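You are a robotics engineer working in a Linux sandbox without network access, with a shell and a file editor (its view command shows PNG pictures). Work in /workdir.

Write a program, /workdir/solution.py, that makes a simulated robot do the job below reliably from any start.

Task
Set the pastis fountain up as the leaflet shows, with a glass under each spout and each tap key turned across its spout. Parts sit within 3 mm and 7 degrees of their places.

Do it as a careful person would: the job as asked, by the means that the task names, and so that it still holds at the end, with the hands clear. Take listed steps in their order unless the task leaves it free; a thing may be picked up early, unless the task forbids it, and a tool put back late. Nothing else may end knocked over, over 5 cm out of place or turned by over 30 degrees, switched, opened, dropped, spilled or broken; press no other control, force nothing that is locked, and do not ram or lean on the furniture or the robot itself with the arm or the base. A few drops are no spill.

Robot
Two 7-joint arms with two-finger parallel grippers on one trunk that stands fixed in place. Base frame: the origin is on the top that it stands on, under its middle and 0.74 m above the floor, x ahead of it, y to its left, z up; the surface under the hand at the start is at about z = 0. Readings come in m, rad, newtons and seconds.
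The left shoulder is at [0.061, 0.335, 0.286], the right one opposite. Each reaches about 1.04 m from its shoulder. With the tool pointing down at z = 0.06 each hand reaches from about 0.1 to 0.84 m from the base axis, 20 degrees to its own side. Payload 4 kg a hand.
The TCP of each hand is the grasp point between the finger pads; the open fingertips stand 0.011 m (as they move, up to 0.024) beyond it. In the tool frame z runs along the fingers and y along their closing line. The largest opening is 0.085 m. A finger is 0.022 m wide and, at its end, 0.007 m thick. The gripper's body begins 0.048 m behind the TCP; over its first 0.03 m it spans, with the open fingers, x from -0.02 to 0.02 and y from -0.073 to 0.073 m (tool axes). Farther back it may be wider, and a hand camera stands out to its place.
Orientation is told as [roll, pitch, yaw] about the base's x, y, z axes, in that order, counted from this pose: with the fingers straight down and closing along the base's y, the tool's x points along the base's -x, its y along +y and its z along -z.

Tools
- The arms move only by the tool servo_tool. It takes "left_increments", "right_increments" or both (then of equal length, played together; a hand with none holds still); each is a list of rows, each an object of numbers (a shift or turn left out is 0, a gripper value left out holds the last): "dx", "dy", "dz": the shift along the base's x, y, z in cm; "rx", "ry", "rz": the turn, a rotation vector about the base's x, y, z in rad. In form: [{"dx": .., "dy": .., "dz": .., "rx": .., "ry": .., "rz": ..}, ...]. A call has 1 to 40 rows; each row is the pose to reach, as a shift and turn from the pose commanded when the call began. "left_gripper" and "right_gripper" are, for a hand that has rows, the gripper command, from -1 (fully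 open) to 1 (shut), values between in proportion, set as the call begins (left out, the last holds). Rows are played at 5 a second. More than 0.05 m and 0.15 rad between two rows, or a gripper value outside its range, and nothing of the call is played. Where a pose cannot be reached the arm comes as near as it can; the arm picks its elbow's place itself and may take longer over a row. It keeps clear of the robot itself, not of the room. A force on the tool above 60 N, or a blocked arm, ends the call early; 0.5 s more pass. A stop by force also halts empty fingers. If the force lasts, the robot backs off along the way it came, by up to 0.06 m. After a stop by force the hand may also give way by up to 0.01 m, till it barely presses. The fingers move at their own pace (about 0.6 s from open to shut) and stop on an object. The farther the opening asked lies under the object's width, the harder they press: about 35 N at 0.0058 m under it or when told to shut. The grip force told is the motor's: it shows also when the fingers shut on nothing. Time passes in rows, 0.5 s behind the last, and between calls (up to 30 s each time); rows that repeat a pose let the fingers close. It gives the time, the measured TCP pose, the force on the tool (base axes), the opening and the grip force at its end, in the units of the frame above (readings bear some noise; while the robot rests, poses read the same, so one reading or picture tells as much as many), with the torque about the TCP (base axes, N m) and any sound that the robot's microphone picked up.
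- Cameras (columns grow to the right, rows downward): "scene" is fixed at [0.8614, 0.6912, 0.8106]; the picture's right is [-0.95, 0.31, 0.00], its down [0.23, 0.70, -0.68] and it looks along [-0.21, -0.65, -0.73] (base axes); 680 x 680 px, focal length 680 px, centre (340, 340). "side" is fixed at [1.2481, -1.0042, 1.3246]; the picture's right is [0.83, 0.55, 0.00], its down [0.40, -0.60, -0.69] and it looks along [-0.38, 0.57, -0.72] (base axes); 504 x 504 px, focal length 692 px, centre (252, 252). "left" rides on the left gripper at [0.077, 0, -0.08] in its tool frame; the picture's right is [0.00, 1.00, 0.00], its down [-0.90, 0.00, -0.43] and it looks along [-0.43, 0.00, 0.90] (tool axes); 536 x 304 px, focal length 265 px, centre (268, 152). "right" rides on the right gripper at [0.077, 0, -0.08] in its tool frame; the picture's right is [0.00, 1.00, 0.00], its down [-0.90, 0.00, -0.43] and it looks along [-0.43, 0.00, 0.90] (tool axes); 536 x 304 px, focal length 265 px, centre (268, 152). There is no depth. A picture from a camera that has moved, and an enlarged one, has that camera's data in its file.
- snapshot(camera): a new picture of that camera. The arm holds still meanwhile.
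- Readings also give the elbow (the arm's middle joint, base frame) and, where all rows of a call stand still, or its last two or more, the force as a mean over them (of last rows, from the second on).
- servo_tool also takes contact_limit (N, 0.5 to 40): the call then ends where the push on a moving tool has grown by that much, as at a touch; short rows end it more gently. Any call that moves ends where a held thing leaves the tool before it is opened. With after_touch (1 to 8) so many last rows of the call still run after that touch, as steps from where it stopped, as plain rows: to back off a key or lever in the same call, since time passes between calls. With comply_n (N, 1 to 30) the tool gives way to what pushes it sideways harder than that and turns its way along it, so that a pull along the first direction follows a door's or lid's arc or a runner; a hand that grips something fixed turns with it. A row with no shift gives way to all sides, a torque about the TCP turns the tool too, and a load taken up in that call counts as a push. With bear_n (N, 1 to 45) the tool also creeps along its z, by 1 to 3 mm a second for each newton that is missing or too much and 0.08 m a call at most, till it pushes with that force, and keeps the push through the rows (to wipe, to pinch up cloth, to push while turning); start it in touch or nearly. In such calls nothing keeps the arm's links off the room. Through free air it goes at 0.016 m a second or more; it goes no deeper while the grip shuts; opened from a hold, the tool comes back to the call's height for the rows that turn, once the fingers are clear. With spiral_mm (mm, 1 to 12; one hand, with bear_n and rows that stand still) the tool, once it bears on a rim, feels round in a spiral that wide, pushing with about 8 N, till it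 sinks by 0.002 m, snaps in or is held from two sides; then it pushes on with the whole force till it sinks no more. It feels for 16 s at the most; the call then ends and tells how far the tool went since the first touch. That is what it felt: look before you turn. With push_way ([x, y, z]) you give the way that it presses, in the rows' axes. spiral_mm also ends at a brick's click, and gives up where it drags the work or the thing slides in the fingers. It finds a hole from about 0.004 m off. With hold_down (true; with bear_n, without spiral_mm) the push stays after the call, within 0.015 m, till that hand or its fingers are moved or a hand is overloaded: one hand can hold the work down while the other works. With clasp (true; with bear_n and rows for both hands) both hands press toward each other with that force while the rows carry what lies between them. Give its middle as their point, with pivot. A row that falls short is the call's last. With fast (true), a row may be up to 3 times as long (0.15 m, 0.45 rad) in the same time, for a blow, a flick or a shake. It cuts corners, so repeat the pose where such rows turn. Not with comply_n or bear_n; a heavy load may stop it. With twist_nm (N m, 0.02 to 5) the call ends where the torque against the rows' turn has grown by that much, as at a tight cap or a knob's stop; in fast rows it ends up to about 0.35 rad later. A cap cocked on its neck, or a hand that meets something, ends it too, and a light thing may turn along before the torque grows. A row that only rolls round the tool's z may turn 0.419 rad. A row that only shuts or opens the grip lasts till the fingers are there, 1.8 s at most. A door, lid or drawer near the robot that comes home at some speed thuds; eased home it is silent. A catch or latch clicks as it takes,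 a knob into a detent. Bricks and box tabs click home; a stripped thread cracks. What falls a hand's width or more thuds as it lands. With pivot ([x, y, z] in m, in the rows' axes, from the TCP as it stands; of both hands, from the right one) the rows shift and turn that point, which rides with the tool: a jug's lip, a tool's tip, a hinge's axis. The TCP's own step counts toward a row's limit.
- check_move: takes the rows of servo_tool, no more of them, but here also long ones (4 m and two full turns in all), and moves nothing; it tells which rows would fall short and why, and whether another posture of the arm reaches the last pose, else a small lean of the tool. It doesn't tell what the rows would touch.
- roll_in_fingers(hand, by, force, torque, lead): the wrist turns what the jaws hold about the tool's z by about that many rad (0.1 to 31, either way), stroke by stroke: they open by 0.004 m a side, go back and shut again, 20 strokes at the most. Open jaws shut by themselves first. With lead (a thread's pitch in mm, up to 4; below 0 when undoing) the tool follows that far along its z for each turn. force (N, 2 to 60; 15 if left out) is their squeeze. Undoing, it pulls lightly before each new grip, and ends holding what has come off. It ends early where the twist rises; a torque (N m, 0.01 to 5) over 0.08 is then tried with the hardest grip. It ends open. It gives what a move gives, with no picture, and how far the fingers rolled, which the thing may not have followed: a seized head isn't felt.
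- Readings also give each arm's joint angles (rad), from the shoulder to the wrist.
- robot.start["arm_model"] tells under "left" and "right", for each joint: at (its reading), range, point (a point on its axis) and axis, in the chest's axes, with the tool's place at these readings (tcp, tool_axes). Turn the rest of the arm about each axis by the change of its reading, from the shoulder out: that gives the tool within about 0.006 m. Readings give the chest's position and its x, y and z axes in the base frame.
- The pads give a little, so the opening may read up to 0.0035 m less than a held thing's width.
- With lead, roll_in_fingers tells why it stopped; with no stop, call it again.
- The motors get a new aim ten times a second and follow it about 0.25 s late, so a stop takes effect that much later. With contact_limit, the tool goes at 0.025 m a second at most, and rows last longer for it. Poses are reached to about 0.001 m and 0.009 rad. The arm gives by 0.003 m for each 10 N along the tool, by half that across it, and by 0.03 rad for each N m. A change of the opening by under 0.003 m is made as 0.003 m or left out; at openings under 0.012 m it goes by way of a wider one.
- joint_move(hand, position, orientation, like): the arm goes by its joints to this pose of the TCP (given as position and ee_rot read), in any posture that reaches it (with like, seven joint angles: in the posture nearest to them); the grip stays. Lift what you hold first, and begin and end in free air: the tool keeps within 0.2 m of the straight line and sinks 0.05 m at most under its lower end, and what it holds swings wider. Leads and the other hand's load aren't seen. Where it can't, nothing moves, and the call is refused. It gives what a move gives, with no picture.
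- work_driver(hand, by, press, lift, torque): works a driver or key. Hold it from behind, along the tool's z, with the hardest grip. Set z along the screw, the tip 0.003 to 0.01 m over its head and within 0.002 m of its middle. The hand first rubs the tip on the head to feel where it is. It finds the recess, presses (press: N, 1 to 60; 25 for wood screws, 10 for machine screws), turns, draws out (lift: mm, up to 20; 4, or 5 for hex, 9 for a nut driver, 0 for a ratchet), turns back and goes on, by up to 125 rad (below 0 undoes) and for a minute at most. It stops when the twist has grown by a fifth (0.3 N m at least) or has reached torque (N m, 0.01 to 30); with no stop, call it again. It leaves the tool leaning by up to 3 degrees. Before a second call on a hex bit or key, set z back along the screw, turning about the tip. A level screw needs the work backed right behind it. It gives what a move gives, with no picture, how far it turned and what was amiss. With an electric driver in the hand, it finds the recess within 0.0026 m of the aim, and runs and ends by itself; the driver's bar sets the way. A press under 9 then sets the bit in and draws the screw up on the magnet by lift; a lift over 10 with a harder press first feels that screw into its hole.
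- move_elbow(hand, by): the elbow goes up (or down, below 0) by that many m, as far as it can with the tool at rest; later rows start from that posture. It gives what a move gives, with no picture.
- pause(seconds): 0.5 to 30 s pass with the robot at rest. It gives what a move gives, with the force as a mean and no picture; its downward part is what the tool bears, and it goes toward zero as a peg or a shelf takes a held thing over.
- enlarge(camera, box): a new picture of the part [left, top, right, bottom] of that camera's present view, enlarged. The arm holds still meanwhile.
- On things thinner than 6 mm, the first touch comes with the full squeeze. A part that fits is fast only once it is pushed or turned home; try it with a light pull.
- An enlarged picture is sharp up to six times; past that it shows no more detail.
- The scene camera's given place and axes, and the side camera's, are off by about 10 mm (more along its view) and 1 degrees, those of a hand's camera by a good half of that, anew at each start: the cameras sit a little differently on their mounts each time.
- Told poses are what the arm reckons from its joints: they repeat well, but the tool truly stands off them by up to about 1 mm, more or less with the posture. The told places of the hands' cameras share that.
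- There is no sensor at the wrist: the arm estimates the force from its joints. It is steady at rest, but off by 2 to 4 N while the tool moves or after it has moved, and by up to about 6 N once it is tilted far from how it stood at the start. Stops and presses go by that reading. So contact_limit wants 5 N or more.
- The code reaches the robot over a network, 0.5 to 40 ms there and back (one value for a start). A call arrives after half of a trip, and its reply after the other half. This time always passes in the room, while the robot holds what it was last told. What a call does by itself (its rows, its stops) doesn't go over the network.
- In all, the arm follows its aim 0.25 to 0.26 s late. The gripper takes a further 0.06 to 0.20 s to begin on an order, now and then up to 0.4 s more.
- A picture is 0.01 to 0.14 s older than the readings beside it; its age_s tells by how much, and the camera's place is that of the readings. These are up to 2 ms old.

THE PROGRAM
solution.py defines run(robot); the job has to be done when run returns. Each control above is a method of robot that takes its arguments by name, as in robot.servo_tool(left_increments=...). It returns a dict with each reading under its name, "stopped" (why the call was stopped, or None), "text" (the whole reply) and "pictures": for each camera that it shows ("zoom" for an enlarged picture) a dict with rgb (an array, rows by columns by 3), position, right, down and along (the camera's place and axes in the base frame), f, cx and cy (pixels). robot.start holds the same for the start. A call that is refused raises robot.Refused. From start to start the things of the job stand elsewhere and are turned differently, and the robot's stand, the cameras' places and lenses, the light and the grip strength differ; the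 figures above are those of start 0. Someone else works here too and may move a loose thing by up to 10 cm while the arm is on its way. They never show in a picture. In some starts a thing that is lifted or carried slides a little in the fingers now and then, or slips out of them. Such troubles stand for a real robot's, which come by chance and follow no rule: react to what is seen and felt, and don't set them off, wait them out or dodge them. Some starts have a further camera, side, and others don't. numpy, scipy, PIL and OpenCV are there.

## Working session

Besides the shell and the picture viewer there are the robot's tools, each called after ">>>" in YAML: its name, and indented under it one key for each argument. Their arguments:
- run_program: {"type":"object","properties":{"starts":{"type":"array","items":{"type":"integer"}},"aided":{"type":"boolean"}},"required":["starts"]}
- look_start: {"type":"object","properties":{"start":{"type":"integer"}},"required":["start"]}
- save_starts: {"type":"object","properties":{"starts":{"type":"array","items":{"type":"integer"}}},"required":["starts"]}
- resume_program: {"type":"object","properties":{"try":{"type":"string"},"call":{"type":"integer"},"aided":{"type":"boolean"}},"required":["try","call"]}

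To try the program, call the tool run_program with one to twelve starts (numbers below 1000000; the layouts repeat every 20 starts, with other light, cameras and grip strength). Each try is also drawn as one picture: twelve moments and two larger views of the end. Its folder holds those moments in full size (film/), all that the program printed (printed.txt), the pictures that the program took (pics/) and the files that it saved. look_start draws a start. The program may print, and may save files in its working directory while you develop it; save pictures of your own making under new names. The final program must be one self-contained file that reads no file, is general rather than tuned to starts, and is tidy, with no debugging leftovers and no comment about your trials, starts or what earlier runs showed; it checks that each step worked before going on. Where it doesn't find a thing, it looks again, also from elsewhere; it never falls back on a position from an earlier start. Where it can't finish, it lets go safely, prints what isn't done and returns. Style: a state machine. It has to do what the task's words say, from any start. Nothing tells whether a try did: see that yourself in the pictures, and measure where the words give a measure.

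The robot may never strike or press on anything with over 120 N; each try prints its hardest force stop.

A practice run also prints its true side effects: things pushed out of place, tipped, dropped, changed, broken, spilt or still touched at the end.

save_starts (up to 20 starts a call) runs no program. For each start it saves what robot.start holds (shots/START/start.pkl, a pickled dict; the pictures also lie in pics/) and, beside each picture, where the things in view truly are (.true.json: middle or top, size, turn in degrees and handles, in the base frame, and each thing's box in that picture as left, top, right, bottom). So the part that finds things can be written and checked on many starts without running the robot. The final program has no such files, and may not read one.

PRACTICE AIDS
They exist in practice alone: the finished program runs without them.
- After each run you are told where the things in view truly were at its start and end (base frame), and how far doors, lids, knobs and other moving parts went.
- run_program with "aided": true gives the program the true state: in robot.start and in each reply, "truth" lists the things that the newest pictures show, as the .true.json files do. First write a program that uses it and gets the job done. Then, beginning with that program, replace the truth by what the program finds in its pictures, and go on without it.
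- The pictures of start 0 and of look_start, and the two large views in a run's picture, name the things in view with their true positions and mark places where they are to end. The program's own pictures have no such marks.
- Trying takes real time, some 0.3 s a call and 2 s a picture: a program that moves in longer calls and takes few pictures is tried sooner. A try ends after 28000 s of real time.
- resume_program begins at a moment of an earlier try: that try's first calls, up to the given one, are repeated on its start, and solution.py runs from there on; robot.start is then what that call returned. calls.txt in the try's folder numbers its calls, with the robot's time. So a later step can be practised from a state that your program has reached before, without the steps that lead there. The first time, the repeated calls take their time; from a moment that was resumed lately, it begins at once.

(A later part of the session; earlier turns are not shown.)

```bash
cd /workdir; cat src/50_job.py | sed -n 1,420p
```

```text
# ---------------------------------------------------------------- the job

CLEARANCE = 0.02
SURE = 0.7
MOST_SETBACKS = 16
WORK_AREA = np.array([0.55, 0.0, 0.0]), 0.32
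SIDE = 0.29


class Job:
    """The state machine. Each state is a method that returns the next state, or None at the end."""

    def __init__(self, robot):
        self.robot = robot
        self.hands = [Hand(robot, "left"), Hand(robot, "right")]
        self.places = leaflet()
        self.fitted, self.loose, self.holders = {}, [], []
        self.foot_seen_by = {}
        self.hand, self.place, self.part, self.lost = self.hands[0], None, None, None
        self.resume, self.in_doubt = self.get_ready, False
        self.setbacks, self.setbacks_at_grasp = 0, 0

    def run(self):
        state = self.get_ready
        while state:
            try:
                state = state()
            except (Trouble, self.robot.Refused) as trouble:
                print(f"{state.__name__}: {trouble}")
                self.setbacks += 1
                state = self.recover if self.setbacks < MOST_SETBACKS + 8 else None
        left = [place.kind.name for place in self.places if place not in self.fitted]
        print("Not done: " + ", ".join(left) if left else "The fountain is set up.")

    # what is known of the table

    @property
    def foot(self):
        return self.fitted[self.places[0]]

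    def parts(self, but=None):
        return [part for part in (*self.fitted.values(), *self.loose) if part is not but]

    def missing(self, kind):
        return sum(place.kind is kind for place in self.places) > sum(part.kind is kind for part in self.parts())

    def open_places(self):
        """The empty places, but for those that the crown or the globe has put out of reach."""
        first = max(self.places.index(place) for place in self.fitted if place.kind in (FOOT, CROWN, GLOBE))
        return [place for place in self.places[first:] if place not in self.fitted]

    def hand_for(self, point):
        return self.hands[int(point[1] < self.foot.pose.p[1])]

    def other(self, hand):
        return self.hands[self.hands[0] is hand]

    def seat(self, place):
        """Where a place's part belongs, from where the part under it is."""
        base = self.fitted[place.base].pose
        if place.kind in (STEM, CROWN):
            base = upright(base.p, self.foot.pose.yaw)
        return base @ place.seat

    def target(self, place):
        """The seat, shifted within its play toward where it is meant to be over the foot."""
        seat = self.seat(place)
        off = ((self.foot_seen_by[self.hand] @ place.on_foot).p - seat.p) * [1, 1, 0]
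        return seat.shifted(unit(off) * min(np.linalg.norm(off), 0.45 * MM))

    # ways through the room

    def top_near(self, start, end, radius):
        """The highest point of the parts within a radius of a way, seen from above."""
        way, top = (end - start)[:2], BOARD
        for corners in (part.corners for part in self.parts()):
            along = np.clip((corners - start)[:, :2] @ way / (way @ way + 1e-9), 0, 1)
            near = np.linalg.norm((corners - start)[:, :2] - along[:, None] * way, axis=1) < radius
            top = max(top, corners[near, 2].max(initial=BOARD))
        return top

    def clear_height(self, hand, start, end):
        """The least height of the TCP at which the hand and its load pass over everything on a way."""
        below, radius = 0.025, hand.width / 2 + 0.02
        if hand.load:
            below = max(below, hand.load.corners[:, 2].max())
            radius = max(radius, np.linalg.norm(hand.load.corners[:, :2], axis=1).max())
        return CLEARANCE + max(self.top_near(start, end, radius + 0.025) + below, self.top_near(start, end, 0.125))

    def cross(self, hand, goal, opening=None):
        """Up, across and down to a pose."""
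        self.hand, start = hand, pointing_down(hand.aim.p, hand.aim.yaw)
        height = self.clear_height(hand, start.p, goal.p)
        corners = [hand.within_reach(pose.raised(max(0, height - pose.p[2]))) for pose in (start, goal)]
        hand.go(*corners, goal, opening=opening)

    def park(self, hand):
        if apart(hand.aim, hand.rest) > 0.01:
            self.cross(hand, hand.rest)

    def travel(self, hand, goal, opening=None):
        """Crosses to a pose, with the other hand out of the way."""
        self.park(self.other(hand))
        self.cross(hand, goal, opening)

    def look_out(self, hand, point, yaw, height, slant):
        """Takes the TCP to that height, where the camera sees a point at a slant from straight down."""
        pose = pointing_down([*point[:2], height], hand.sign * yaw)
        back = (pose.apply(hand.lens.p)[2] - point[2]) * np.tan(slant) - hand.lens.p[0]
        pose = hand.within_reach(pose.shifted(pose.R[:, 0] * back))
        pose.p[2] = max(height, self.clear_height(hand, pose.p, pose.p))
        self.travel(hand, hand.within_reach(pose), FULL_OPENING)

    def free_pose(self, hand, part):
        """Where a hand can set the part that it holds down on its board, far from all else and with room for
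        the fingers. A lying part is laid with room at its first waist, too; any other is stood upright."""
        def crowding(laid):
            cramps = [self.cramp(hand, laid, laid.pose @ hand.load.pose.inverse())]
            if laid.lies:
                again = Part(laid.kind, laid.pose, laid.kind.waists[0])
                cramps.append(self.cramp(hand, again, self.best_grip(hand, again)))
            return max(-things.query(laid.corners[::5, :2])[0].min() / 2, *cramps)

        things = KDTree(np.vstack([other.corners for other in self.parts()] + self.holders)[:, :2])
        points = self.foot.pose.p + [0, hand.sign * SIDE, BOARD] + grid(0.08, 0.02)
        points = points[np.argsort(-things.query(points[:, :2])[0])[:12]]
        rest = part.pose if part.lies else Pose()
        turned = [Part(part.kind, Pose(R=turn_z(k * QUARTER / 2) @ rest.R)) for k in range(8)]
        return min((Part(part.kind, each.pose.shifted(point - each.bottom), part.waist)
                    for point in points for each in turned), key=crowding).pose

    def tool_yaws(self, hand, kind, yaw):
        """The yaws of the tool that suit a part turned by that yaw, the handiest first."""
        period = kind.period or np.pi / 8
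        yaws = wrap(yaw if kind.period else 0, period) + period * np.arange(-10, 11)
        yaws = [y for y in yaws if -0.25 < hand.sign * y < np.pi + 0.25]
        return sorted(yaws, key=lambda y: abs(hand.sign * y - 1.0))

    # getting to know the table

    def get_ready(self):
        for hand in self.hands:
            self.hand = hand
            if hand.wound and self.setbacks < 3:
                hand.unwind((0.46, 0.56, 0.38)[self.setbacks])
        self.resume = self.find_foot
        return self.find_foot

    def views_of_table(self):
        for hand in self.hands if not self.setbacks else ():
            yield View(self.robot.start["pictures"][hand.side])
        for hand in self.hands:
            self.look_out(hand, WORK_AREA[0], 0.5 * (self.setbacks % 3), 0.33, 0.2)
            yield hand.look_around()

    def find_foot(self):
        for view in self.views_of_table():
            for score, foot in search(FOOT, [view], *WORK_AREA, most=3)[:1]:
                self.note("foot", score)
                if score > SURE:
                    self.fitted[self.places[0]] = foot
                    return self.calibrate
        raise Trouble("the foot is not found")

    def calibrate(self):
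        """Finds how each hand's camera sits on its mount, from views all round the foot."""
        for hand in self.hands:
            views, poses = [], []
            for yaw, aside in ((0.0, 0.12), (0.0, -0.02), (1.5, 0.0), (3.0, 0.0)):
                self.look_out(hand, self.foot.pose.p + [0, hand.sign * aside, 0], yaw, 0.2, 0.35)
                view = hand.look_near(self.foot.pose.p, 0.135)
                pose = search(FOOT, [view], self.foot.pose.p, 0.04, most=1)[0][1].pose
                pose = upright(pose.p, self.foot.pose.yaw + wrap(pose.yaw - self.foot.pose.yaw, QUARTER))
                for reach in (6 * MM, 3 * MM):
                    pose = fit(FOOT.shape, pose, [view], [0.01] * 3 + [0.03] * 3, reach)
                self.seen("calibrate", FOOT, pose, view, likeness(Part(FOOT, pose), [view]))
                if likeness(Part(FOOT, pose), [view]) < SURE:
                    raise Trouble("the foot is not where it was")
                views.append(view)
                poses.append(pose)
            mount, foot, misfit = solve_mount(views, poses)
            self.note("mount", misfit)
            if misfit > 1.5 * MM:
                raise Trouble("the views of the foot do not agree")
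            hand.mount, self.foot.pose, self.foot_seen_by[hand] = mount, foot, foot
        self.resume = self.choose
        return self.survey

    def examine(self, part):
        """Takes a close look at a resting part and corrects its pose. Tells whether it is there."""
        view, others = self.hand.look(part), self.parts(but=part)
        part.pose = refine(part, [view], others)
        self.seen("examine", part.kind, part.pose, view, likeness(part, [view], others), others)
        return likeness(part, [view], others) > SURE

    def study(self, part):
        """Finds how a part that may have fallen rests, from close by on two sides. Gives its likeness."""
        hand, views, others = self.hand_for(part.middle), [], self.parts()
        for yaw in np.array([1.7, 0.1]) + 0.5 * (self.setbacks % 3):
            self.look_out(hand, part.middle, yaw, part.corners[:, 2].max() + 0.1, 0.35)
            views.append(hand.look(part))
        part.pose = refine_fallen(part, views, others)
        self.seen("study", part.kind, part.pose, views, likeness(part, views, others), others)
        return likeness(part, views, others) * has_colour(part, views)

    def scout(self, kinds, centre, half, fallen=False):
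        """Searches a square from two sides for missing parts. Gives the likely finds, the best first."""
        hand, views, finds = self.hand_for(centre), [], []
        for yaw in np.array([0.0, 1.5]) + 0.5 * (self.setbacks % 3):
            self.look_out(hand, centre, yaw, 0.30, 0.3)
            views.append(hand.look_near(centre, half))
        self.surveyed(centre, views)
        for kind in filter(self.missing, kinds):
            finds += search(kind, views, centre, half, self.parts(), 8 if kind in (GLASS, KEY) else 4, fallen=fallen)
        return [part for score, part in sorted(finds, key=lambda find: -find[0]) if score > 0.45]

    def is_new(self, part):
        return self.missing(part.kind) and not any(part.overlaps(other) for other in self.parts())

    def survey(self):
        """Looks over each hand's side of the foot for the loose parts."""
        for hand in self.hands:
            for part in self.scout(LOOSE_KINDS, self.foot.pose.p + [0, hand.sign * SIDE, 0], 0.2):
                if self.is_new(part) and self.examine(part):
                    self.loose.append(part)
        self.holders = [part.pose.p * [1, 1, 0] + spots(12, 30) for part in self.loose if part.kind in (KEY, SEAL)]
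        return self.choose

    def find_on_seat(self, kind):
        """The part, if it was lost over a place of its kind and has dropped into it."""
        for seat in (self.seat(place) for place in self.open_places() if place.kind is kind):
            for part in Part(kind, seat), Part(kind, seat.raised(0.6 * kind.depth)):
                if self.lost and apart(self.lost, seat) < 0.05 and self.study(part) > SURE:
                    return part
        return None

    def find_on_table(self, kind):
        """The part, sought first where it was lost and then all over the table."""
        squares = [(self.foot.pose.p + [0, aside, 0], 0.2) for aside in (SIDE, -SIDE, 0)]
        if self.lost:
            squares.insert(0, (self.lost.p * [1, 1, 0], 0.14))
        best, found = SURE, None
        for centre, half in squares:
            for part in self.scout([kind], centre, half, fallen=True)[:4] if not found else ():
                score = self.study(part) if best < 0.9 else 0
                if score > best and self.is_new(part):
                    best, found = score, part
        return found

    def hunt(self):
        """Looks for the part that is wanted next and is missing."""
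        kind = self.place.kind
        part = self.find_on_seat(kind) or self.find_on_table(kind)
        if not part:
            self.setbacks += 3
            raise Trouble(f"the {kind.name} is not found")
        self.loose.append(part)
        self.lost = None
        return self.choose

    # taking a part

    def choose(self):
        """Takes the next step of the leaflet; of like parts, the one nearest to a place of its kind."""
        empty = self.open_places()
        if self.in_doubt or not empty:
            return self.inspect
        self.place = empty[0]
        if self.missing(self.place.kind):
            return self.hunt
        pairs = [(place, part) for place in empty for part in self.loose if place.kind is part.kind is self.place.kind]
        self.place, self.part = min(pairs, key=lambda pair: pair[1].lies + apart(self.seat(pair[0]), pair[1].pose))
        return self.approach

    def grips(self, hand, part):
        """The tool poses for taking a part, the handiest first: by its top, or by its waist if it lies.
        The tool follows a leaning part only part of the way, and less far at each further try."""
        kind, pose = part.kind, part.pose
        if part.lies:
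            waist = pose.apply(UP * part.waist[0])
            tips = max(part.bottom[2] + 2 * MM, waist[2] - 0.012)
            return [pointing_down([*waist[:2], tips + fingertip(part.width)], part.heading + part.waist[2])]
        if part.leans:
            slant = min(pose.tilt, 0.45 / max(part.tries, 1))
            tips = pose.apply(UP * (kind.pinch + 0.011 * np.sin(pose.tilt - slant)))
            return [pointing_down(tips + UP * fingertip(kind.width), yaw).turned(unit(pose.lean) * slant, tips)
                    for yaw in (part.heading, part.heading + np.pi)]
        pinch = kind.pinch if pose.p[2] > MARBLE + 2 * MM else max(kind.pinch, 0.8 * MM)
        over = [kind.ahead, 0, pinch + fingertip(kind.width)]
        return [pointing_down(pose.p + turn_z(yaw) @ over, yaw).turned(pose.lean, pose.p)
                for yaw in self.tool_yaws(hand, kind, pose.stood_up().yaw)]

    def cramp(self, hand, part, grip):
        """How badly the open fingers lack room at a grip; below 0 where they have some."""
        points = np.vstack([other.corners for other in self.parts(but=part)] + (self.holders if part.lies else []))
        return (not hand.reaches(grip.raised(0.05))) - min(room(grip.local(points), part.opening), 0.012)

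    def best_grip(self, hand, part):
        return min(self.grips(hand, part), key=lambda grip: self.cramp(hand, part, grip))

    def best_waist(self, hand, part):
        """The first waist of a lying part that leaves the fingers room; at each further try, the next best."""
        def cramp(waist):
            part.waist = waist
            return max(self.cramp(hand, part, self.best_grip(hand, part)), -2 * MM)
        return sorted(part.kind.waists, key=cramp)[part.tries % len(part.kind.waists)]

    def nearest_grip(self, hand, part, tool):
        return min(self.grips(hand, part), key=lambda grip: angle_between(grip, tool))

    def approach(self):
        """Comes down over the part, until two looks in a row show it in one place.
        For a part near the middle, the hands take turns at further tries."""
        part, kind = self.part, self.part.kind
        hand = self.hand_for(part.middle + [0, (0, 0.08, -0.08)[part.tries % 3], 0])
        if part.lies:
            part.waist = self.best_waist(hand, part)
        part.tries += 1
        grip = self.best_grip(hand, part)
        self.travel(hand, grip.raised(max(self.clear_height(hand, grip.p, grip.p) - grip.p[2], 0.05)), part.opening)
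        for look in range(5):
            before = part.pose
            if not self.examine(part):
                self.loose.remove(part)
                self.lost = before
                raise Trouble(f"the {kind.name} is not where it was")
            if look and apart(before, part.pose) < 1.5 * MM:
                return self.grasp
            grip = self.best_grip(hand, part)
            hover = grip.backed(part.corners[:, 2].max() + 0.012 + fingertip(part.width) - grip.p[2])
            hand.go(hover.raised(hand.aim.p[2] - hover.p[2]), hover)
        raise Trouble(f"the {kind.name} does not stand still")

    def grasp(self):
        hand, part = self.hand, self.part
        hand.take(part, self.nearest_grip(hand, part, hand.aim))
        self.loose.remove(part)
        self.setbacks_at_grasp, part.tries = self.setbacks, 0
        if not (part.lies or part.leans):
            hand.load.pose = self.measure_load(lifted=False)
        if not part.leans:
            hand.go(hand.aim.raised(0.025))
        return self.move_on

    def move_on(self):
        part = self.part
        if part.lies and part.waist is part.kind.waists[0]:
            return self.hand_over
        return self.put_back if part.lies else self.let_hang if part.leans else self.carry

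    def let_hang(self):
        """Lifts a part that was leaning, and finds how far it has swung between the pads.
        The hand goes over the part's middle, so that it swings on the spot and not into its neighbours."""
        hand = self.hand
        over = pointing_down([*self.part.middle[:2], hand.aim.p[2] + 0.03], hand.aim.yaw)
        hand.go(over, over.raised(0.015))
        pads, view, kind = hand.pose.apply(UP * (fingertip(hand.width) - 4 * MM)), hand.look_around(), hand.held.kind
        poses = [hand.load_pose.turned(hand.pose.R[:, 1] * angle, pads) for angle in np.arange(-0.8, 0.8, 0.03)]
        shifts = np.array(box(np.arange(-6, 7), [0], np.arange(-6, 7))) * MM @ hand.pose.R.T
        hand.load.pose = hand.pose.inverse() @ sweep(kind.shape, poses, shifts, [view], MM, (), 0.3)
        self.seen("hang", kind, hand.load_pose, view, likeness(Part(kind, hand.load_pose), [view], (), 0.3))
        return self.put_back

    def hand_over(self):
        """Passes a part that was lying to the other hand, which takes it by its top. Each hand leans halfway."""
        giver, taker, part = self.hand, self.other(self.hand), self.part
        spot = self.foot.pose.p + [-0.04, giver.sign * 0.17, 0]
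        level = pointing_down(spot, giver.sign * 3 * QUARTER).raised(self.clear_height(giver, spot, spot) + 0.04)
        self.travel(giver, level)
        giver.go(level.turned(-giver.load_pose.lean / 2, level.p))
        offered = Part(part.kind, giver.load_pose)
        grip = self.nearest_grip(taker, offered, pointing_down(spot, np.pi))
        self.cross(taker, grip.backed(0.08), part.kind.opening)
        taker.go(grip.backed(0.035))
        taker.take(offered, grip)
        giver.let_go(part.opening)
        part.pose = self.free_pose(taker, Part(part.kind, Pose()))
        self.in_doubt = True
        giver.go(giver.aim.backed(0.1))
        taker.go(taker.within_reach(pointing_down(taker.aim.backed(0.05).p, taker.aim.yaw)))
        taker.load.pose = self.measure_load(lifted=part.kind is not KEY)
        return self.carry

    def measure_load(self, lifted=True, least=0.3):
        """How the load sits in the fingers now."""
        hand, kind = self.hand, self.hand.held.kind
        view = hand.look(hand.held)
        score, pose = refine_held(hand.held, view, hand.pose, lifted)
        self.seen("load", kind, pose, view, score, (), hand.load_pose)
        if lifted and score < least:
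            raise Trouble(f"the {kind.name} is not seen in the fingers")
        if lifted and score > 0.9 and kind in (STEM, GLASS, CROWN):
            hand.middle[1] = np.clip(hand.pose.local(pose.apply(UP * kind.pinch))[1], -2 * MM, 2 * MM)
        return hand.pose.inverse() @ pose

    # fitting it

    def tool_for(self, seat):
        """The tool pose that puts the load on a seat, at the yaw nearest to the tool's present one."""
        hand, kind = self.hand, self.hand.load.kind
        now = (hand.aim @ hand.load.pose).yaw
        yaw = now - wrap(now - seat.yaw, kind.period) if kind.period else now
        return upright(seat.p, yaw) @ hand.load.pose.inverse()

    def carry(self):
        """Brings the load beside its place, so that the place shows."""
        hand, kind = self.hand, self.place.kind
        seat = self.seat(self.place)
        beside = pointing_down(seat.p, self.tool_yaws(hand, kind, seat.yaw)[0])
        beside = beside.shifted(-beside.R[:, 0] * kind.stand_off)
        beside.p[2] = self.clear_height(hand, beside.p, seat.p)
        self.travel(hand, beside)
        return self.sight

    def sight(self):
        """Measures the part on which the load is to sit."""
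        hand, base = self.hand, self.fitted[self.place.base]
        others = self.parts(but=base)
```

```bash
cd /workdir; cat src/50_job.py | sed -n 420,570p; cat src/40_hand.py
```

```text
        others = self.parts(but=base)
        view = hand.past_load(hand.look_near(self.seat(self.place).p + UP * self.place.kind.depth / 2, 0.05))
        slack = standing(3 * MM, 0.01 if base.kind.period else 1e-4)
        found = Part(base.kind, fit(base.kind.shape, base.pose, [view], slack, 4 * MM, others))
        self.seen("sight", base.kind, found.pose, view, likeness(found, [view], others, 0.02), others, base.pose)
        if likeness(found, [view], others, 0.02) < 0.8:
            self.follow_fountain()
            raise Trouble(f"the {base.kind.name} is not where it was")
        base.pose = found.pose
        if base is self.foot:
            self.foot_seen_by[hand] = base.pose
        return self.line_up

    def follow_fountain(self):
        """Looks whether the foot has been moved with all that is on it, or the part under the load alone."""
        hand, base = self.hand, self.fitted[self.place.base]
        view, before = hand.past_load(hand.look_around()), self.foot.pose
        for score, foot in search(FOOT, [view], before.p, 0.12, most=3, least=0.3)[:1]:
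            if score > 0.6:
                move = upright(foot.pose.p, before.yaw + wrap(foot.pose.yaw - before.yaw, QUARTER)) @ before.inverse()
                for part in self.fitted.values():
                    part.pose = move @ part.pose
                self.foot_seen_by = {seer: move @ pose for seer, pose in self.foot_seen_by.items()}
        found = Part(base.kind, refine(base, [view], self.parts(but=base), 0.3))
        if likeness(found, [view], self.parts(but=base), 0.3) > 0.6:
            base.pose = found.pose

    def line_up(self):
        """Holds the load just over the mouth of its place."""
        hand, kind = self.hand, self.place.kind
        mouth = self.target(self.place).raised(kind.depth + 2 * MM)
        above = self.tool_for(mouth.raised(0.013))
        hand.go(above.raised(max(0, hand.aim.p[2] - above.p[2])), above)
        hand.load.pose = self.measure_load()
        if hand.feel(self.tool_for(mouth), 3 * MM):
            raise Trouble(f"the {kind.name} met something over its place")
        for _ in range(8):
            miss = (hand.load_pose.p - mouth.p) * [1, 1, 0]
            if np.linalg.norm(miss) < kind.play:
                break
            hand.play([hand.aim.shifted(-0.6 * miss)] * 2)
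        if np.linalg.norm(self.measure_load(least=0.1).p - hand.load.pose.p) > 2 * MM:
            raise Trouble(f"the {kind.name} slid in the fingers")
        return self.insert

    def gap(self):
        """How far the load is over the height at which it is let go."""
        return self.hand.load_pose.p[2] - self.seat(self.place).p[2] - self.place.kind.drop

    def insert(self):
        """Lowers the load to its seat. A squashed ring need only enter: it slides home as it springs back."""
        hand, kind = self.hand, self.place.kind
        hand.feel(hand.aim.raised(-self.gap()), 1.5 * MM)
        self.note("insert", (hand.load_pose.p - self.target(self.place).p) / MM)
        if self.gap() > 3 * MM and kind in (STEM, CROWN):
            hand.play([hand.aim] * 3, bear_n=8, spiral_mm=4)
            self.note("spiral", (hand.load_pose.p - self.target(self.place).p) / MM)
        if self.gap() > (kind.depth - kind.drop - 2 * MM if kind.give else 3 * MM):
            raise Trouble(f"the {kind.name} does not go in")
        return self.release

    def release(self):
        hand, kind = self.hand, self.place.kind
        self.fitted[self.place] = Part(kind, self.seat(self.place))
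        hand.let_go(kind.opening)
        hand.go(hand.aim.raised(kind.shape.height - kind.pinch + 0.025))
        return self.verify

    # checking

    def check(self, place, leeway):
        """Takes a close look at a fitted part. If it is off its seat, it counts as loose or lost again."""
        part, seat = self.fitted[place], self.seat(place)
        kind, others, view = part.kind, self.parts(but=part), self.hand.look(part)
        spin, lift = 0.05 if kind.period else 1e-4, 0.2 * MM if kind is KEY else 2 * MM
        if kind is KEY:
            part.pose = seat
        found = Part(kind, fit(kind.shape, part.pose, [view], [2 * MM, 2 * MM, lift, 0.02, 0.02, spin], 3 * MM, others))
        score = likeness(found, [view], others, 0.3)
        self.seen("check", kind, found.pose, view, score, others, seat)
        if (score > 0.55 and np.linalg.norm(found.pose.p - seat.p) < leeway
                and angle_between(seat, found.pose) < min(0.1, 5 * MM / kind.shape.radius)):
            part.pose = fit(kind.shape, part.pose, [view], standing(2 * MM, spin), 3 * MM, others)
            return
        del self.fitted[place]
        poses = [found.pose.turned(UP * yaw, found.pose.p) for yaw in np.arange(0, kind.period or 0.01, 0.05)]
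        part.pose = sweep(kind.shape, poses, grid(2 * MM, 0.5 * MM), [view], 0.4 * MM, others, 0.3)
        self.loose.append(part)
        raise Trouble(f"the {kind.name} is not on its seat")

    def verify(self):
        """Checks the part just fitted; and all of them, if the next part will put some out of reach."""
        self.check(self.place, 2.8 * MM)
        self.in_doubt |= any(place.kind in (CROWN, GLOBE) for place in self.open_places()[:1])
        return self.choose

    def inspect(self):
        """Checks from both sides the fitted parts that a knock would shift."""
        places = [place for place in self.places
                  if place.kind in (GLASS, CROWN, KEY, LID) and place in self.fitted and place.base in self.fitted]
        for hand in self.hands if places else ():
            self.look_out(hand, self.foot.pose.p + [0, hand.sign * 0.15, 0.1], 0.0, 0.32, 0.25)
            for place in places:
                if place.kind in (CROWN, LID) or self.hand_for(self.seat(place).p) is hand:
                    self.check(place, 5 * MM)
        self.in_doubt = False
        return self.choose if self.open_places() else self.finish

    # setbacks, and the end

    def recover(self):
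        """Gets the hand clear of things, and goes back to the start of the step."""
        hand = self.hand
        self.debug_recover()
        if self.part and apart(hand.pose, self.foot.pose) < 0.15:
            self.in_doubt = True
        if hand.load and not hand.holds:
            self.lost, hand.load = hand.pose, None
        if self.part and not hand.load:
            hand.set_fingers(max(hand.width, self.part.opening))
        if hand.aim.p[2] < self.clear_height(hand, hand.aim.p, hand.aim.p) + 0.04:
            hand.go(hand.within_reach(hand.aim.backed(0.04)))
        self.hand = self.other(hand) if self.other(hand).load else hand
        if not self.hand.load:
            return self.resume if self.setbacks < MOST_SETBACKS else self.finish
        if self.setbacks >= min(self.setbacks_at_grasp + 3, MOST_SETBACKS):
            return self.put_back
        return self.move_on

    def put_back(self):
        """Sets the load down to be taken anew: where it stood, or in the open if it was lying or leaning."""
        hand, part = self.hand, self.part
        self.setbacks += 1
        if part.lies or part.leans:
            part.pose = self.free_pose(hand, part)
        down = (part.pose @ hand.load.pose.inverse()).raised(part.kind.drop)
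        if self.setbacks < MOST_SETBACKS + 4:
            self.travel(hand, down.raised(0.03))
        hand.feel(hand.aim.raised(down.p[2] - hand.aim.p[2]))
        hand.let_go(part.opening)
        self.loose.append(part)
        hand.go(hand.within_reach(hand.aim.backed(0.05)))
        return self.choose if self.setbacks < MOST_SETBACKS else self.finish

    def finish(self):
        for hand in self.hands:
            self.park(hand)


def run(robot):
    Job(robot).run()


# ---------------------------------------------------------------- moving

FULL_OPENING = 0.085
GENTLE, TOUCH, FIRM = 3.5, 6.0, 12.0
POSTURE = np.array([-0.4, 0.5, -0.9, 1.5, 0.4, 1.4, 2.4])


class Trouble(Exception):
    """A step did not go as it should."""


def fingertip(width):
    """How far the fingertips stand beyond the TCP at that opening."""
    swing = (width / 2 - 0.005) / 0.057
    return 0.024 - 0.0526 * (1 - np.sqrt(1 - swing ** 2))


def finger_blocks(width):
    """The corners, in the tool frame, of three convex pieces for each finger."""
    tip, half = fingertip(width) / MM, width / 2 / MM
    pieces = [box((-11, 11), (half, half + 8), (tip - 39, tip - 0.5)),
              box((-9, 9), (half + 6, half + 16), (tip - 45, tip - 6)),
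              box((-20, 20), (half + 1, half + 22), (tip - 38,)) + box((-20, 20), (5, 74), (-50,))]
    return [np.array(piece) * [MM, side * MM, MM] for piece in pieces for side in (-1, 1)]


def room(points, opening):
    """How far the nearest of these points, in the tool frame, lies from the hand or from its way up."""
    half = opening / 2
    pieces = np.array([(0, 0.011, half + 0.016, fingertip(opening)), (0, 0.02, half + 0.035, -0.02),
                       (0, 0.04, 0.075, -0.045), (0.077, 0.025, 0.045, -0.06)])[:, :, None]
    middle, depth, breadth, bottom = pieces.transpose(1, 0, 2)
    x, y, z = points.T
    return np.max([np.abs(x - middle) - depth, np.abs(y) - breadth, z - bottom], axis=0).min()


def pointing_down(position, yaw):
    return Pose(position, turn_z(yaw) @ TOOL_DOWN)


class Hand:
    """One arm with its gripper and camera."""

    def __init__(self, robot, side):
        self.robot, self.side = robot, side
        self.sign = 1 if side == "left" else -1
        self.take_readings(robot.start)
        self.aim = self.pose
        self.load, self.load_width = None, 0.0
        self.mount = Pose()         # of the camera, against its told place
        self.middle = np.zeros(3)   # between the fingers, in the tool frame, as that camera sees it
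        self.camera = View(robot.start["pictures"][side])
        self.lens = self.pose.inverse() @ self.camera.told
        model = robot.start["arm_model"][side]
        joints = np.array(model["point"])
        self.shoulder = joints[1] + robot.start["chest position"]
        self.wrist = -UP * np.linalg.norm(joints[5] - model["tcp"])
        self.reach = np.linalg.norm(joints[3] - joints[1]) + np.linalg.norm(joints[5] - joints[3]) - 0.008
        self.rest = pointing_down(self.shoulder + [0.42, self.sign * 0.08, 0.03], self.sign * 0.8)

    def take_readings(self, reply):
        position, angles, self.width, self.squeeze, self.joints = (
            reply[f"{self.side}_{name}"] for name in ("position", "ee_rot", "width", "grasp_force", "joint angles"))
        self.pose = Pose(position, Rotation.from_euler("xyz", angles).as_matrix() @ TOOL_DOWN)

    @property
    def holds(self):
        return self.width > self.load_width - 3 * MM and self.squeeze > 2

    @property
    def load_pose(self):
        return self.pose @ self.load.pose

    @property
    def held(self):
        """The load where it is now, in the shape that the fingers have given it."""
        kind = self.load.kind
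        if kind.give:
            share = min(1, (self.width + MM) / (2 * kind.shape.radius))
            kind = replace(kind, shape=kind.shape.squashed(self.load.pose.R[1], share))
        return Part(kind, self.load_pose)

    def yaw_of(self, pose):
        """The tool's yaw, counted within this wrist's range."""
        return self.sign * POSTURE[6] + wrap(pose.yaw - self.sign * POSTURE[6], 2 * np.pi)

    def reaches(self, pose):
        """Whether the arm is long enough for a pose, and its wrist can bend and turn that far."""
        arm = pose.apply(self.wrist) - self.shoulder
        stretch = np.linalg.norm(arm) / self.reach
        bend = np.arccos(unit(arm) @ pose.R[:, 2]) - 0.7 * np.arccos(min(stretch, 1))
        return stretch < 1 and bend < 2.1 and abs(self.sign * self.yaw_of(pose) - POSTURE[6]) < 2.7

    def within_reach(self, pose):
        """The pose, drawn toward the shoulder on its level as far as is needed to reach it."""
        arm = pose.apply(self.wrist) - self.shoulder
        excess = np.linalg.norm(arm[:2]) - np.sqrt(self.reach ** 2 - arm[2] ** 2)
        return pose.shifted(-unit(arm * [1, 1, 0]) * max(0.0, excess))

    def play(self, poses, opening=None, **options):
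        """Goes through the poses, one for each row. Tells why the robot stopped early, if it did."""
        steps = [np.r_[(pose.p - self.aim.p) * 100, turn_between(self.aim.R, pose.R)] for pose in poses]
        options[f"{self.side}_increments"] = [dict(zip(("dx", "dy", "dz", "rx", "ry", "rz"), map(float, step)))
                                              for step in steps]
        if opening is not None:
            options[f"{self.side}_gripper"] = float(np.clip(1 - 2 * opening / FULL_OPENING, -1, 1))
        reply = self.robot.servo_tool(**options)
        self.take_readings(reply)
        exact = not reply["stopped"] and "bear_n" not in options and np.linalg.norm(self.pose.p - poses[-1].p) < 4 * MM
        self.aim = blend(poses[-1], self.pose, 0.25) if exact else self.pose
        if self.load and not self.holds:
            raise Trouble(f"the {self.load.kind.name} has left the fingers")
        return reply["stopped"]

    def line(self, start, goal, stride):
        """Rows from one pose to another that begin and end gently."""
        spin = self.yaw_of(goal) - self.yaw_of(start)
        unspun = Pose(goal.p, turn_z(-spin) @ goal.R)
        rows = max(np.linalg.norm(goal.p - start.p) / stride,
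                   (abs(spin) + np.linalg.norm(turn_between(start.R, unspun.R))) / 0.11)
        shares = np.linspace(0, 1, int(np.ceil(1.3 * rows + 1e-6)) + 1)[1:]
        poses = []
        for share in shares - 0.3 * np.sin(2 * np.pi * shares) / (2 * np.pi):
            pose = blend(start, unspun, share)
            poses.append(Pose(pose.p, turn_z(spin * share) @ pose.R))
        return poses

    def go(self, *goals, opening=None):
        """Moves through free air by way of these poses, and comes to rest."""
        poses = [self.aim]
        for goal in goals:
            if np.linalg.norm(goal.p - poses[-1].p) > 0.5 * MM or angle_between(goal, poses[-1]) > 0.01:
                poses += self.line(poses[-1], goal, 0.025 if self.load else 0.04)
        poses = poses[1:] + [goals[-1]]
        for first in range(0, len(poses), 24):
            stopped = self.play(poses[first:first + 24], opening)
            if stopped or np.linalg.norm(self.pose.p - poses[:first + 24][-1].p) > 5 * MM:
                raise Trouble(f"the {self.side} hand did not get there: {stopped or 'out of reach'}")

    def feel(self, goal, stride=4 * MM):
        """Moves slowly to a pose; tells whether it touched something on the way."""
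        poses = self.line(self.aim, goal, max(stride, np.linalg.norm(goal.p - self.aim.p) / 28))
        return bool(self.play(poses + [goal], contact_limit=TOUCH))

    def set_fingers(self, opening):
        self.play([self.aim], opening)

    def take(self, part, grip):
        """Moves to a grip and closes the fingers, which bring the part into line with them."""
        grip = grip @ Pose(-self.middle)
        if self.feel(grip):
            raise Trouble(f"the fingers met something beside the {part.kind.name}")
        for under in (4 * MM, 8 * MM):
            self.set_fingers(part.width - under)
            self.play([self.aim] * 2)
            if not -3 * MM - part.kind.give < self.width - part.width < 3 * MM:
                raise Trouble(f"the fingers missed the {part.kind.name}")
            if self.squeeze > (GENTLE if part.kind.give else FIRM):
                break
        self.load, self.load_width = Part(part.kind, grip.inverse() @ part.pose), self.width
        self.load.pose.p[::2] = self.pose.local(part.pose.p)[::2]

    def let_go(self, opening):
        self.load = None
        self.set_fingers(opening)

    @property
    def wound(self):
        """Whether the arm, with the tool down and ahead, has its shoulder or wrist the other way round."""
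        return np.abs(self.joints - POSTURE).max() > 1.4

    def unwind(self, ahead):
        """Brings the arm into its usual posture, high over the table and that far ahead of the shoulder."""
        high = pointing_down(self.shoulder + [ahead, 0, 0.14], 0.0)
        self.go(self.aim.raised(high.p[2] - self.aim.p[2]))
        self.play(self.line(self.aim, high, 0.04))
        self.take_readings(self.robot.joint_move(hand=self.side, position=high.p.tolist(),
                                                 orientation=[0, 0, 0], like=POSTURE.tolist()))
        self.aim = self.pose
        if self.wound:
            raise Trouble(f"the {self.side} arm is still wound the other way round")

    def zoom(self, points, margin):
        """An enlarged view of some points, with a margin about them."""
        self.camera.told, self.camera.mount = self.pose @ self.lens, self.mount
        pixels, size = self.camera.project(points), np.array(self.camera.free.shape[::-1])
        half = np.ptp(pixels, axis=0) / 2 + margin * self.camera.scale(points.mean(0))
        half = np.clip(max(half / size), 1 / 12, 0.5) * size
        middle = np.clip((pixels.min(0) + pixels.max(0)) / 2, half, size - half)
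        corners = [int(round(v)) for v in (*(middle - half), *(middle + half))]
        return self.view_of(self.robot.enlarge(camera=self.side, box=corners)["pictures"]["zoom"])

    def look(self, part):
        return self.zoom(part.corners, 10 * MM)

    def look_near(self, point, radius):
        return self.zoom(point[None], radius)

    def look_around(self):
        return self.view_of(self.robot.snapshot(camera=self.side)["pictures"][self.side])

    def view_of(self, picture):
        """The view in a new picture. The camera's told place on the tool shifts a little with the posture,
        and the load goes with it."""
        view = View(picture, self.mount)
        before, self.lens = self.lens, self.pose.inverse() @ view.told
        if self.load:
            self.load.pose = self.lens @ before.inverse() @ self.load.pose
        return view.covered(self.pose.apply(block + self.middle) for block in finger_blocks(self.width))

    def past_load(self, view):
        return view.covered((self.load_pose.apply(body.corners) for body in self.load.kind.shape.bodies), 4 * MM)
```

```bash
cd /workdir; cat src/00_head.py src/20_parts.py; cat build.sh src/90_dev.py src/91_drop.py
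```

```text
"""Sets the pastis fountain up as its leaflet shows: stem, four glasses, crown, four tap keys turned across
their spouts, seal, globe, strainer and lid.

Each part has a simple model of its shape, whose edges are laid on the pictures of the hands' cameras. That
finds the parts on the table, tells how one sits in the fingers and where its place is, and checks it once
it is fitted. The class Job is the state machine; its usual round for one part is

    choose - approach - grasp - move_on - carry - sight - line_up - insert - release - verify.

A step that goes wrong leads to recover. A part that has fallen or been moved is looked for again (hunt).
One that lies on its side is stood up by passing it from hand to hand (hand_over); one that leans is lifted,
set down upright and taken anew (let_hang, put_back).
"""



# ---------------------------------------------------------------- the fountain's parts

TABLE, BOARD, MARBLE = 0.0, 12 * MM, 16 * MM
QUARTER = np.pi / 2
DIAGONALS = [turn_z(QUARTER * (k + 0.5)) for k in range(4)]


def rod(start, end, radius):
    along = unit(end - start)
    across = unit(np.cross(along, [0.3, 0.7, 0.1]))
    length = np.linalg.norm(end - start)
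    return Turned([(0, 0), (radius, 0), (radius, length), (0, length)],
                  Pose(start * MM, np.c_[across, np.cross(along, across), along]))


def foot_shape():
    ring = [(20.4, 16, 1), (23.9, 16, 1), (23.9, 20.6), (21.4, 20.6)]
    return Shape(Turned([(0, 0), (114, 0), (114, 13.4), (112.4, 16), (0, 16)], spacing=4),
                 Turned([(0, 16), (27.9, 16, 1), (26.8, 19.5), (0, 19.5)]),
                 Block(box((-5.5, 5.5), (-5.5, 5.5), (19.5, 42.3))),
                 *(Turned(ring, Pose(R[:, 0] * 80 * MM)) for R in DIAGONALS))


def stem_shape():
    return Shape(Turned([(0, 0), (22, 0, 1), (22, 3.4), (14.1, 24.7), (7.9, 30.2), (12, 39.2), (12.9, 40.2),
                         (12, 41.2), (12, 55), (12.9, 56), (12, 57), (7.1, 76.6), (14, 85.6), (14, 88.7, 1),
                         (0, 88.7)]),
                 Block(box((-5.4, 5.4), (-5.4, 5.4), (88.7, 102)), spacing=1.0))


def glass_shape():
    return Shape(Turned([(0, 0), (18.4, 0), (19.1, 1.5), (19, 10), (21.8, 33.7, 1), (21.95, 35.1, 1),
                         (25.9, 74, 1), (24, 74, 1), (16.85, 11.8, 1), (0, 11.8)], clear=True))


def crown_shape():
    bodies = [Turned([(0, 0), (16.6, 0), (19, 3.3), (19, 15.2), (21, 22.2), (21, 25, 1), (9, 25), (9, 42),
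                      (7, 46, 1), (0, 46)])]
    tap = [(0, 6), (8.95, 6), (8.95, 24, 1), (6.6, 24, 1), (5, 21), (5, 8), (0, 8)]
    for out in (R[:, 0] for R in DIAGONALS):
        bodies += [Turned(tap, Pose(out * 60 * MM)),
                   rod(out * 17 + UP * 14, out * 53 + UP * 14, 3.7),
                   rod(out * 67 + UP * 14, out * 75.7 + UP * 13, 2.9),
                   rod(out * 77.9 + UP * 11.5, out * 80.1 + UP * 5, 2.9)]
    return Shape(*bodies)


def key_shape():
    wing = [(5, 2.9, 18.6), (13, 2.9, 28.5), (11.8, 2.9, 34.6), (10.6, 2.2, 36.9)]
    return Shape(Turned([(0, 0), (3.4, 0), (4.7, 2.6), (4.7, 16), (7.9, 16), (7.9, 17.7), (0, 19.5)], spacing=1.1),
                 Block([q for x, y, z in wing for q in box((-x, x), (-y, y), (z,))], creases=False, spacing=1.0))


def seal_shape():
    return Shape(Turned([(9.95, 0, 1), (21, 0, 1), (21, 5, 1), (9.95, 5, 1)]))


def globe_shape():
    slopes = np.linspace(-np.arccos(22.5 / 54.9), np.arccos(28 / 54.9), 17)
    belly = list(zip(54.9 * np.cos(slopes), 56.5 + 44.5 * np.sin(slopes)))
    return Shape(Turned([(9.55, 0), (22.5, 0), (22.5, 16, 1), (9.55, 16, 1)]),
                 Turned([(0, 16), *belly, (28, 110, 1), (25, 110, 1), (25, 95), (0, 95)], clear=True))


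def strainer_shape():
    return Shape(Turned([(0, 0), (21, 0), (24.35, 5.5), (24.35, 28), (28.5, 28), (28.5, 30), (27, 30), (27, 41, 1),
                         (25, 41, 1), (25, 30), (22.4, 30), (22.4, 3.3), (0, 3.3)]))


def lid_shape():
    return Shape(Turned([(0, 0), (22.3, 0), (24.15, 3.1), (24.15, 8), (29, 8), (29, 9), (20.2, 16), (4, 19.3),
                         (4, 23.2), (7.9, 24.2), (7.9, 32.5), (5.9, 35), (0, 35)]))


def is_brass(r, g, b):
    return b < 0.6 * g < 0.6 * r


def is_black(r, g, b):
    return max(r, g, b) < 90


def is_red(r, g, b):
    return r > 1.5 * max(g, b)


def is_steel(r, g, b):
    return b > 0.45 * r and b > 0.58 * g


def spots(radius, height):
    return np.array([turn_z(k * QUARTER / 2) @ [radius, 0, height] for k in range(8)]) * MM


def waists(*sizes):
    """Grips on a lying part, from their place on its axis and their width in mm, and their turn in quarters.
    Each comes both ways round. Only the first leaves the part's top free for the other hand."""
    return tuple((z * MM, width * MM, (quarters + flip) * QUARTER) for z, width, quarters in sizes for flip in (0, 2))


@dataclass(eq=False)
class Kind:
    """A kind of part: how it looks, and how it is gripped and fitted. Lengths are in m."""

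    name: str
    shape: Shape
    period: float = 0.0     # the turn after which it looks the same; 0 if it is round
    colour: tuple = ()      # a test of red, green and blue, and the spots where it holds
    plain: float = 0.7      # how well its edges agree with a picture of it, as a rule
    stands: float = BOARD   # the height of its underside where it is laid out
    width: float = 0.0      # across the fingers
    give: float = 0.0       # how far it may squash between them
    opening: float = 0.0    # of the fingers before and after the grip
    pinch: float = 0.0      # height of the fingertips over its underside
    ahead: float = 0.0      # how far it is held toward the hand's camera, so that more of it shows
    depth: float = 0.0      # how far it sinks from the mouth of its place to its seat
    play: float = 0.6 * MM  # how far it may be off its line as it enters
    stand_off: float = 0.0  # how far aside it is held so that its place shows
    drop: float = 0.0       # how far over its seat it is let go
    tilts: tuple = ()       # at which it may come to rest after a fall, in rad
    waists: tuple = ()      # where it can be gripped when it lies


FOOT = Kind("foot", foot_shape(), QUARTER, plain=0.85, stands=TABLE)
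STEM = Kind("stem", stem_shape(), QUARTER, (is_brass, spots(6, 60)), 0.7,
            width=0.0121, opening=0.030, pinch=0.091, depth=0.0225, play=0.45 * MM, stand_off=0.035,
            tilts=(0.15, 1.665), waists=waists((48, 25.8, 0), (87, 28, 0), (8, 44, 0)))
GLASS = Kind("glass", glass_shape(), 0, (), 0.6,
             width=0.0515, opening=0.070, pinch=0.057, depth=0.005, play=0.8 * MM, stand_off=0.045,
             tilts=(0.15, 1.477), waists=waists((20, 43, 0), (60, 51, 0)))
CROWN = Kind("crown", crown_shape(), QUARTER, (is_brass, spots(14, 22)), 0.65,
             width=0.0415, opening=0.060, pinch=0.009, depth=0.0137, play=0.45 * MM, stand_off=0.035)
KEY = Kind("tap key", key_shape(), np.pi, (is_black, spots(0.5, 30)), 0.7, stands=0.014,
           width=0.0059, opening=0.026, pinch=0.022, ahead=0.002, depth=0.016, stand_off=0.015, drop=2.5 * MM,
           tilts=(1.344, 1.815), waists=waists((2, 9.4, 0), (28, 26, 0), (18.5, 36.8, 1)))
SEAL = Kind("seal", seal_shape(), 0, (is_red, spots(15.5, 4)), 0.85, stands=0.022,
            width=0.0408, give=0.005, opening=0.058, pinch=-0.002, depth=0.021, stand_off=0.035, drop=2.5 * MM,
            tilts=(0.3, 0.55))
GLOBE = Kind("globe", globe_shape(), 0, (), 0.65,
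             width=0.0573, opening=0.075, pinch=0.097, depth=0.016, stand_off=0.080,
             tilts=(0.15, 0.66, 0.94, 1.22))
STRAINER = Kind("strainer", strainer_shape(), 0, (is_steel, spots(12, 25)), 0.8,
                width=0.0573, opening=0.072, pinch=0.0315, depth=0.028, stand_off=0.050,
                tilts=(0.2, 1.39), waists=waists((10, 48.7, 0), (20, 43, 1)))
LID = Kind("lid", lid_shape(), 0, (is_brass, spots(21, 13)), 0.75,
           width=0.0161, opening=0.035, pinch=0.022, depth=0.008, stand_off=0.050, drop=0.3 * MM, tilts=(0.25,))
LOOSE_KINDS = (STEM, GLASS, CROWN, KEY, SEAL, GLOBE, STRAINER, LID)


@dataclass(eq=False)
class Place:
    """Where a part belongs: on which earlier place, and how it sits in that part's frame."""

    kind: Kind
    base: "Place"
    seat: Pose

    @property
    def on_foot(self):
        return self.base.on_foot @ self.seat if self.base else self.seat


def leaflet():
    """The places in the order of the leaflet's steps."""
    foot = Place(FOOT, None, Pose())
    stem = Place(STEM, foot, Pose(UP * 19.7 * MM))
    glasses = [Place(GLASS, foot, Pose(R @ [80 * MM, 0, 16 * MM])) for R in DIAGONALS]
    crown = Place(CROWN, stem, Pose(UP * 88.3 * MM))
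    keys = [Place(KEY, crown, Pose(R @ [60 * MM, 0, 8 * MM], R @ turn_z(QUARTER))) for R in DIAGONALS]
    seal = Place(SEAL, crown, Pose(UP * 25 * MM))
    globe = Place(GLOBE, crown, Pose(UP * 30 * MM))
    strainer = Place(STRAINER, globe, Pose(UP * 82 * MM))
    lid = Place(LID, strainer, Pose(UP * 33 * MM))
    return [foot, stem, *glasses, crown, *keys, seal, globe, strainer, lid]


@dataclass(eq=False)
class Part:
    """A part as it was last seen."""

    kind: Kind
    pose: Pose
    waist: tuple = ()       # where it is to be gripped if it lies
    tries: int = 0          # how often the fingers have come for it since they last held it

    @property
    def corners(self):
        return self.pose.apply(self.kind.shape.corners)

    @property
    def middle(self):
        return self.pose.apply(self.kind.shape.middle)

    @property
    def bottom(self):
        return np.array([*self.middle[:2], self.corners[:, 2].min()])

    @property
    def heading(self):
        """The way that its top points, seen from above."""
        return np.arctan2(self.pose.R[1, 2], self.pose.R[0, 2])

    @property
    def lies(self):
        return bool(self.kind.waists) and self.pose.tilt > 1.1

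    @property
    def leans(self):
        """Whether it is a round part that rests at a slant."""
        return not self.kind.period and not self.lies and self.pose.tilt > 0.25

    @property
    def width(self):
        return self.waist[1] if self.lies else self.kind.width

    @property
    def opening(self):
        return max(self.kind.opening, self.width + 0.014)

    def overlaps(self, other):
        """Whether the two would fill the same room."""
        mine, theirs = self.kind.shape, other.kind.shape
        if np.linalg.norm((self.middle - other.middle)[:2]) < 0.6 * (mine.core + theirs.core):
            return self.corners[:, 2].min() < other.pose.apply(theirs.bodies[0].corners)[:, 2].max() - 3 * MM
        return False
#!/bin/bash
cd /workdir
if [ "$1" = final ]; then cat src/[0-5]*.py | grep -vE '^\s*self\.(note|seen|surveyed|debug_recover)\(' > solution.py; else cat src/[0-5]*.py src/90_dev.py $1 > solution.py; fi
python3 -c "import solution" && wc -l solution.py; awk 'length>120 && NR<1460 {print "long", NR}' solution.py | head -5


# ================================================================ development only
import pickle, traceback, io
np.set_printoptions(precision=4, suppress=True, linewidth=200)
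NAMES = {'fountain foot': FOOT, 'fountain stem': STEM, 'pastis glass': GLASS, 'tap crown': CROWN, 'tap key': KEY, 'red seal': SEAL, 'glass globe': GLOBE, 'ice strainer': STRAINER, 'fountain lid': LID}
LOG = []; TRACE = []; BUDGET = 800
class Spy:
    def __init__(s, robot):
        s.r = robot; s.start = robot.start; s.Refused = robot.Refused; s.n = 0; s.truth = robot.start.get('truth'); s.t = 0
    def __getattr__(s, name):
        def call(**kw):
            if s.n > BUDGET: raise SystemError('call budget')
            r = getattr(s.r, name)(**kw); s.n += 1
            s.t = r.get('t', s.t)
            if r.get('truth'): s.truth = r['truth']
            TRACE.append((s.n, name, {k: v for k, v in r.items() if k not in ('pictures', 'text', 'arm_model')}))
            for p in r['pictures'].values(): p['call'] = s.n; p['truth'] = r.get('truth')
            for l in r['text'].split('\n'):
                if l and not any(l.startswith(k) for k in ('t:', 'left_', 'right_', 'chest', 'taken')) and 'joints allow' not in l and 'times; it' not in l: print(f'   |{s.n}|', l)
            return r
        return call
_init = View.__init__
def _vinit(s, picture, mount=None):
    _init(s, picture, mount); s.picture = picture
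View.__init__ = _vinit
def pack(v):
    p = dict(v.picture); p['rgb'] = cv2.imencode('.png', p['rgb'])[1]
    return dict(picture=p, mount=(v.mount.p, v.mount.R), free=cv2.imencode('.png', v.free)[1])
def tpose(t): return upright([*t['centre'][:2], t['foot_top_z'][0]], np.radians(t['yaw']))
NOTES = io.StringIO()
def note(s, *a): print(f'[{s.robot.n} t{s.robot.t}]', *[round(float(x), 4) if isinstance(x, (float, np.floating)) else x for x in a], file=NOTES)
def seen(s, tag, kind, pose, view, score, others=(), before=None):
    extra = []; views = view if isinstance(view, list) else [view]; view = views[0]
    if before is not None: extra += ['moved', ((pose.p - before.p) / MM).round(2), np.degrees(turn_between(before.R, pose.R)).round(1)]
    ts = [t for t in view.picture.get('truth') or [] if t['name'] in NAMES and NAMES[t['name']].name == kind.name]
    if ts:
        mid = pose.apply(kind.shape.middle); t = min(ts, key=lambda t: np.linalg.norm(t['centre'] - mid)); extra += ['truth', t['centre'], t['foot_top_z'], t['yaw'], t.get('tilt'), 'err', ((mid - t['centre']) / MM).round(1)]
    s.note(tag, kind.name, round(score, 2), pose.p, round(np.degrees(pose.yaw), 1), f't{np.degrees(pose.tilt):.1f}', *extra)
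    LOG.append(dict(tag=tag, kind=kind.name, pose=(pose.p, pose.R), before=before and (before.p, before.R), views=[pack(v) for v in views], score=score, others=[(o.kind.name, o.pose.p, o.pose.R) for o in others], call=s.robot.n))
Job.note, Job.seen = note, seen
def surveyed(s, centre, views):
    LOG.append(dict(tag='survey', centre=centre, views=[pack(v) for v in views], foot=(s.foot.pose.p, s.foot.pose.R), call=s.robot.n, others=[(o.kind.name, o.pose.p, o.pose.R) for o in s.parts()]))
def debug_recover(s):
    s.note('recover at', s.hand.pose.p, s.hand.width, s.hand.squeeze); print('   at call', s.robot.n)
Job.surveyed, Job.debug_recover = surveyed, debug_recover
def run(robot):
    try: Job(Spy(robot)).run()
    except Exception: print(traceback.format_exc()[-700:])
    open('notes.txt', 'w').write(NOTES.getvalue()); pickle.dump(LOG, open('log.pkl', 'wb')); pickle.dump(TRACE, open('trace.pkl', 'wb'))

# dev: lets chosen parts fall, as slips do, to practise the recovery
BUDGET = 1500; MOST_SETBACKS = 40
_carry = Job.carry
DROPS = {STEM: 1, GLASS: 2, CROWN: 1, KEY: 5, SEAL: 1, GLOBE: 1, STRAINER: 1, LID: 1}
def carry(s):
    hand, kind = s.hand, s.hand.load.kind
    rng = np.random.default_rng(int(abs(s.foot.pose.p[0]) * 1e6) + s.robot.n)
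    if DROPS.get(kind) and not getattr(s.part, 'fell', 0) and s.part.tries == 0 and s.setbacks_at_grasp == s.setbacks and getattr(s, 'fresh', {}).get(s.part):
        DROPS[kind] -= 1
        seat = s.seat(s.place); length = rng.uniform(0.0, 0.07 if kind in (GLASS, GLOBE) else 0.12)
        rise = min(length, s.clear_height(hand, hand.aim.p, seat.p) - hand.aim.p[2])
        goal = hand.aim.raised(rise); goal2 = goal.shifted(unit((seat.p - goal.p) * [1, 1, 0]) * (length - rise))
        hand.go(goal, goal2)
        print('DROP', kind.name, s.robot.n, round(rise, 3), round(length - rise, 3))
        hand.set_fingers(kind.opening)
        raise SystemError('still held')
    return _carry(s)
carry.__name__ = 'carry'
Job.carry = carry
_survey = Job.survey
def survey(s):
    state = _survey(s); s.fresh = {p: True for p in s.loose}; return state
survey.__name__ = 'survey'
Job.survey = survey
```

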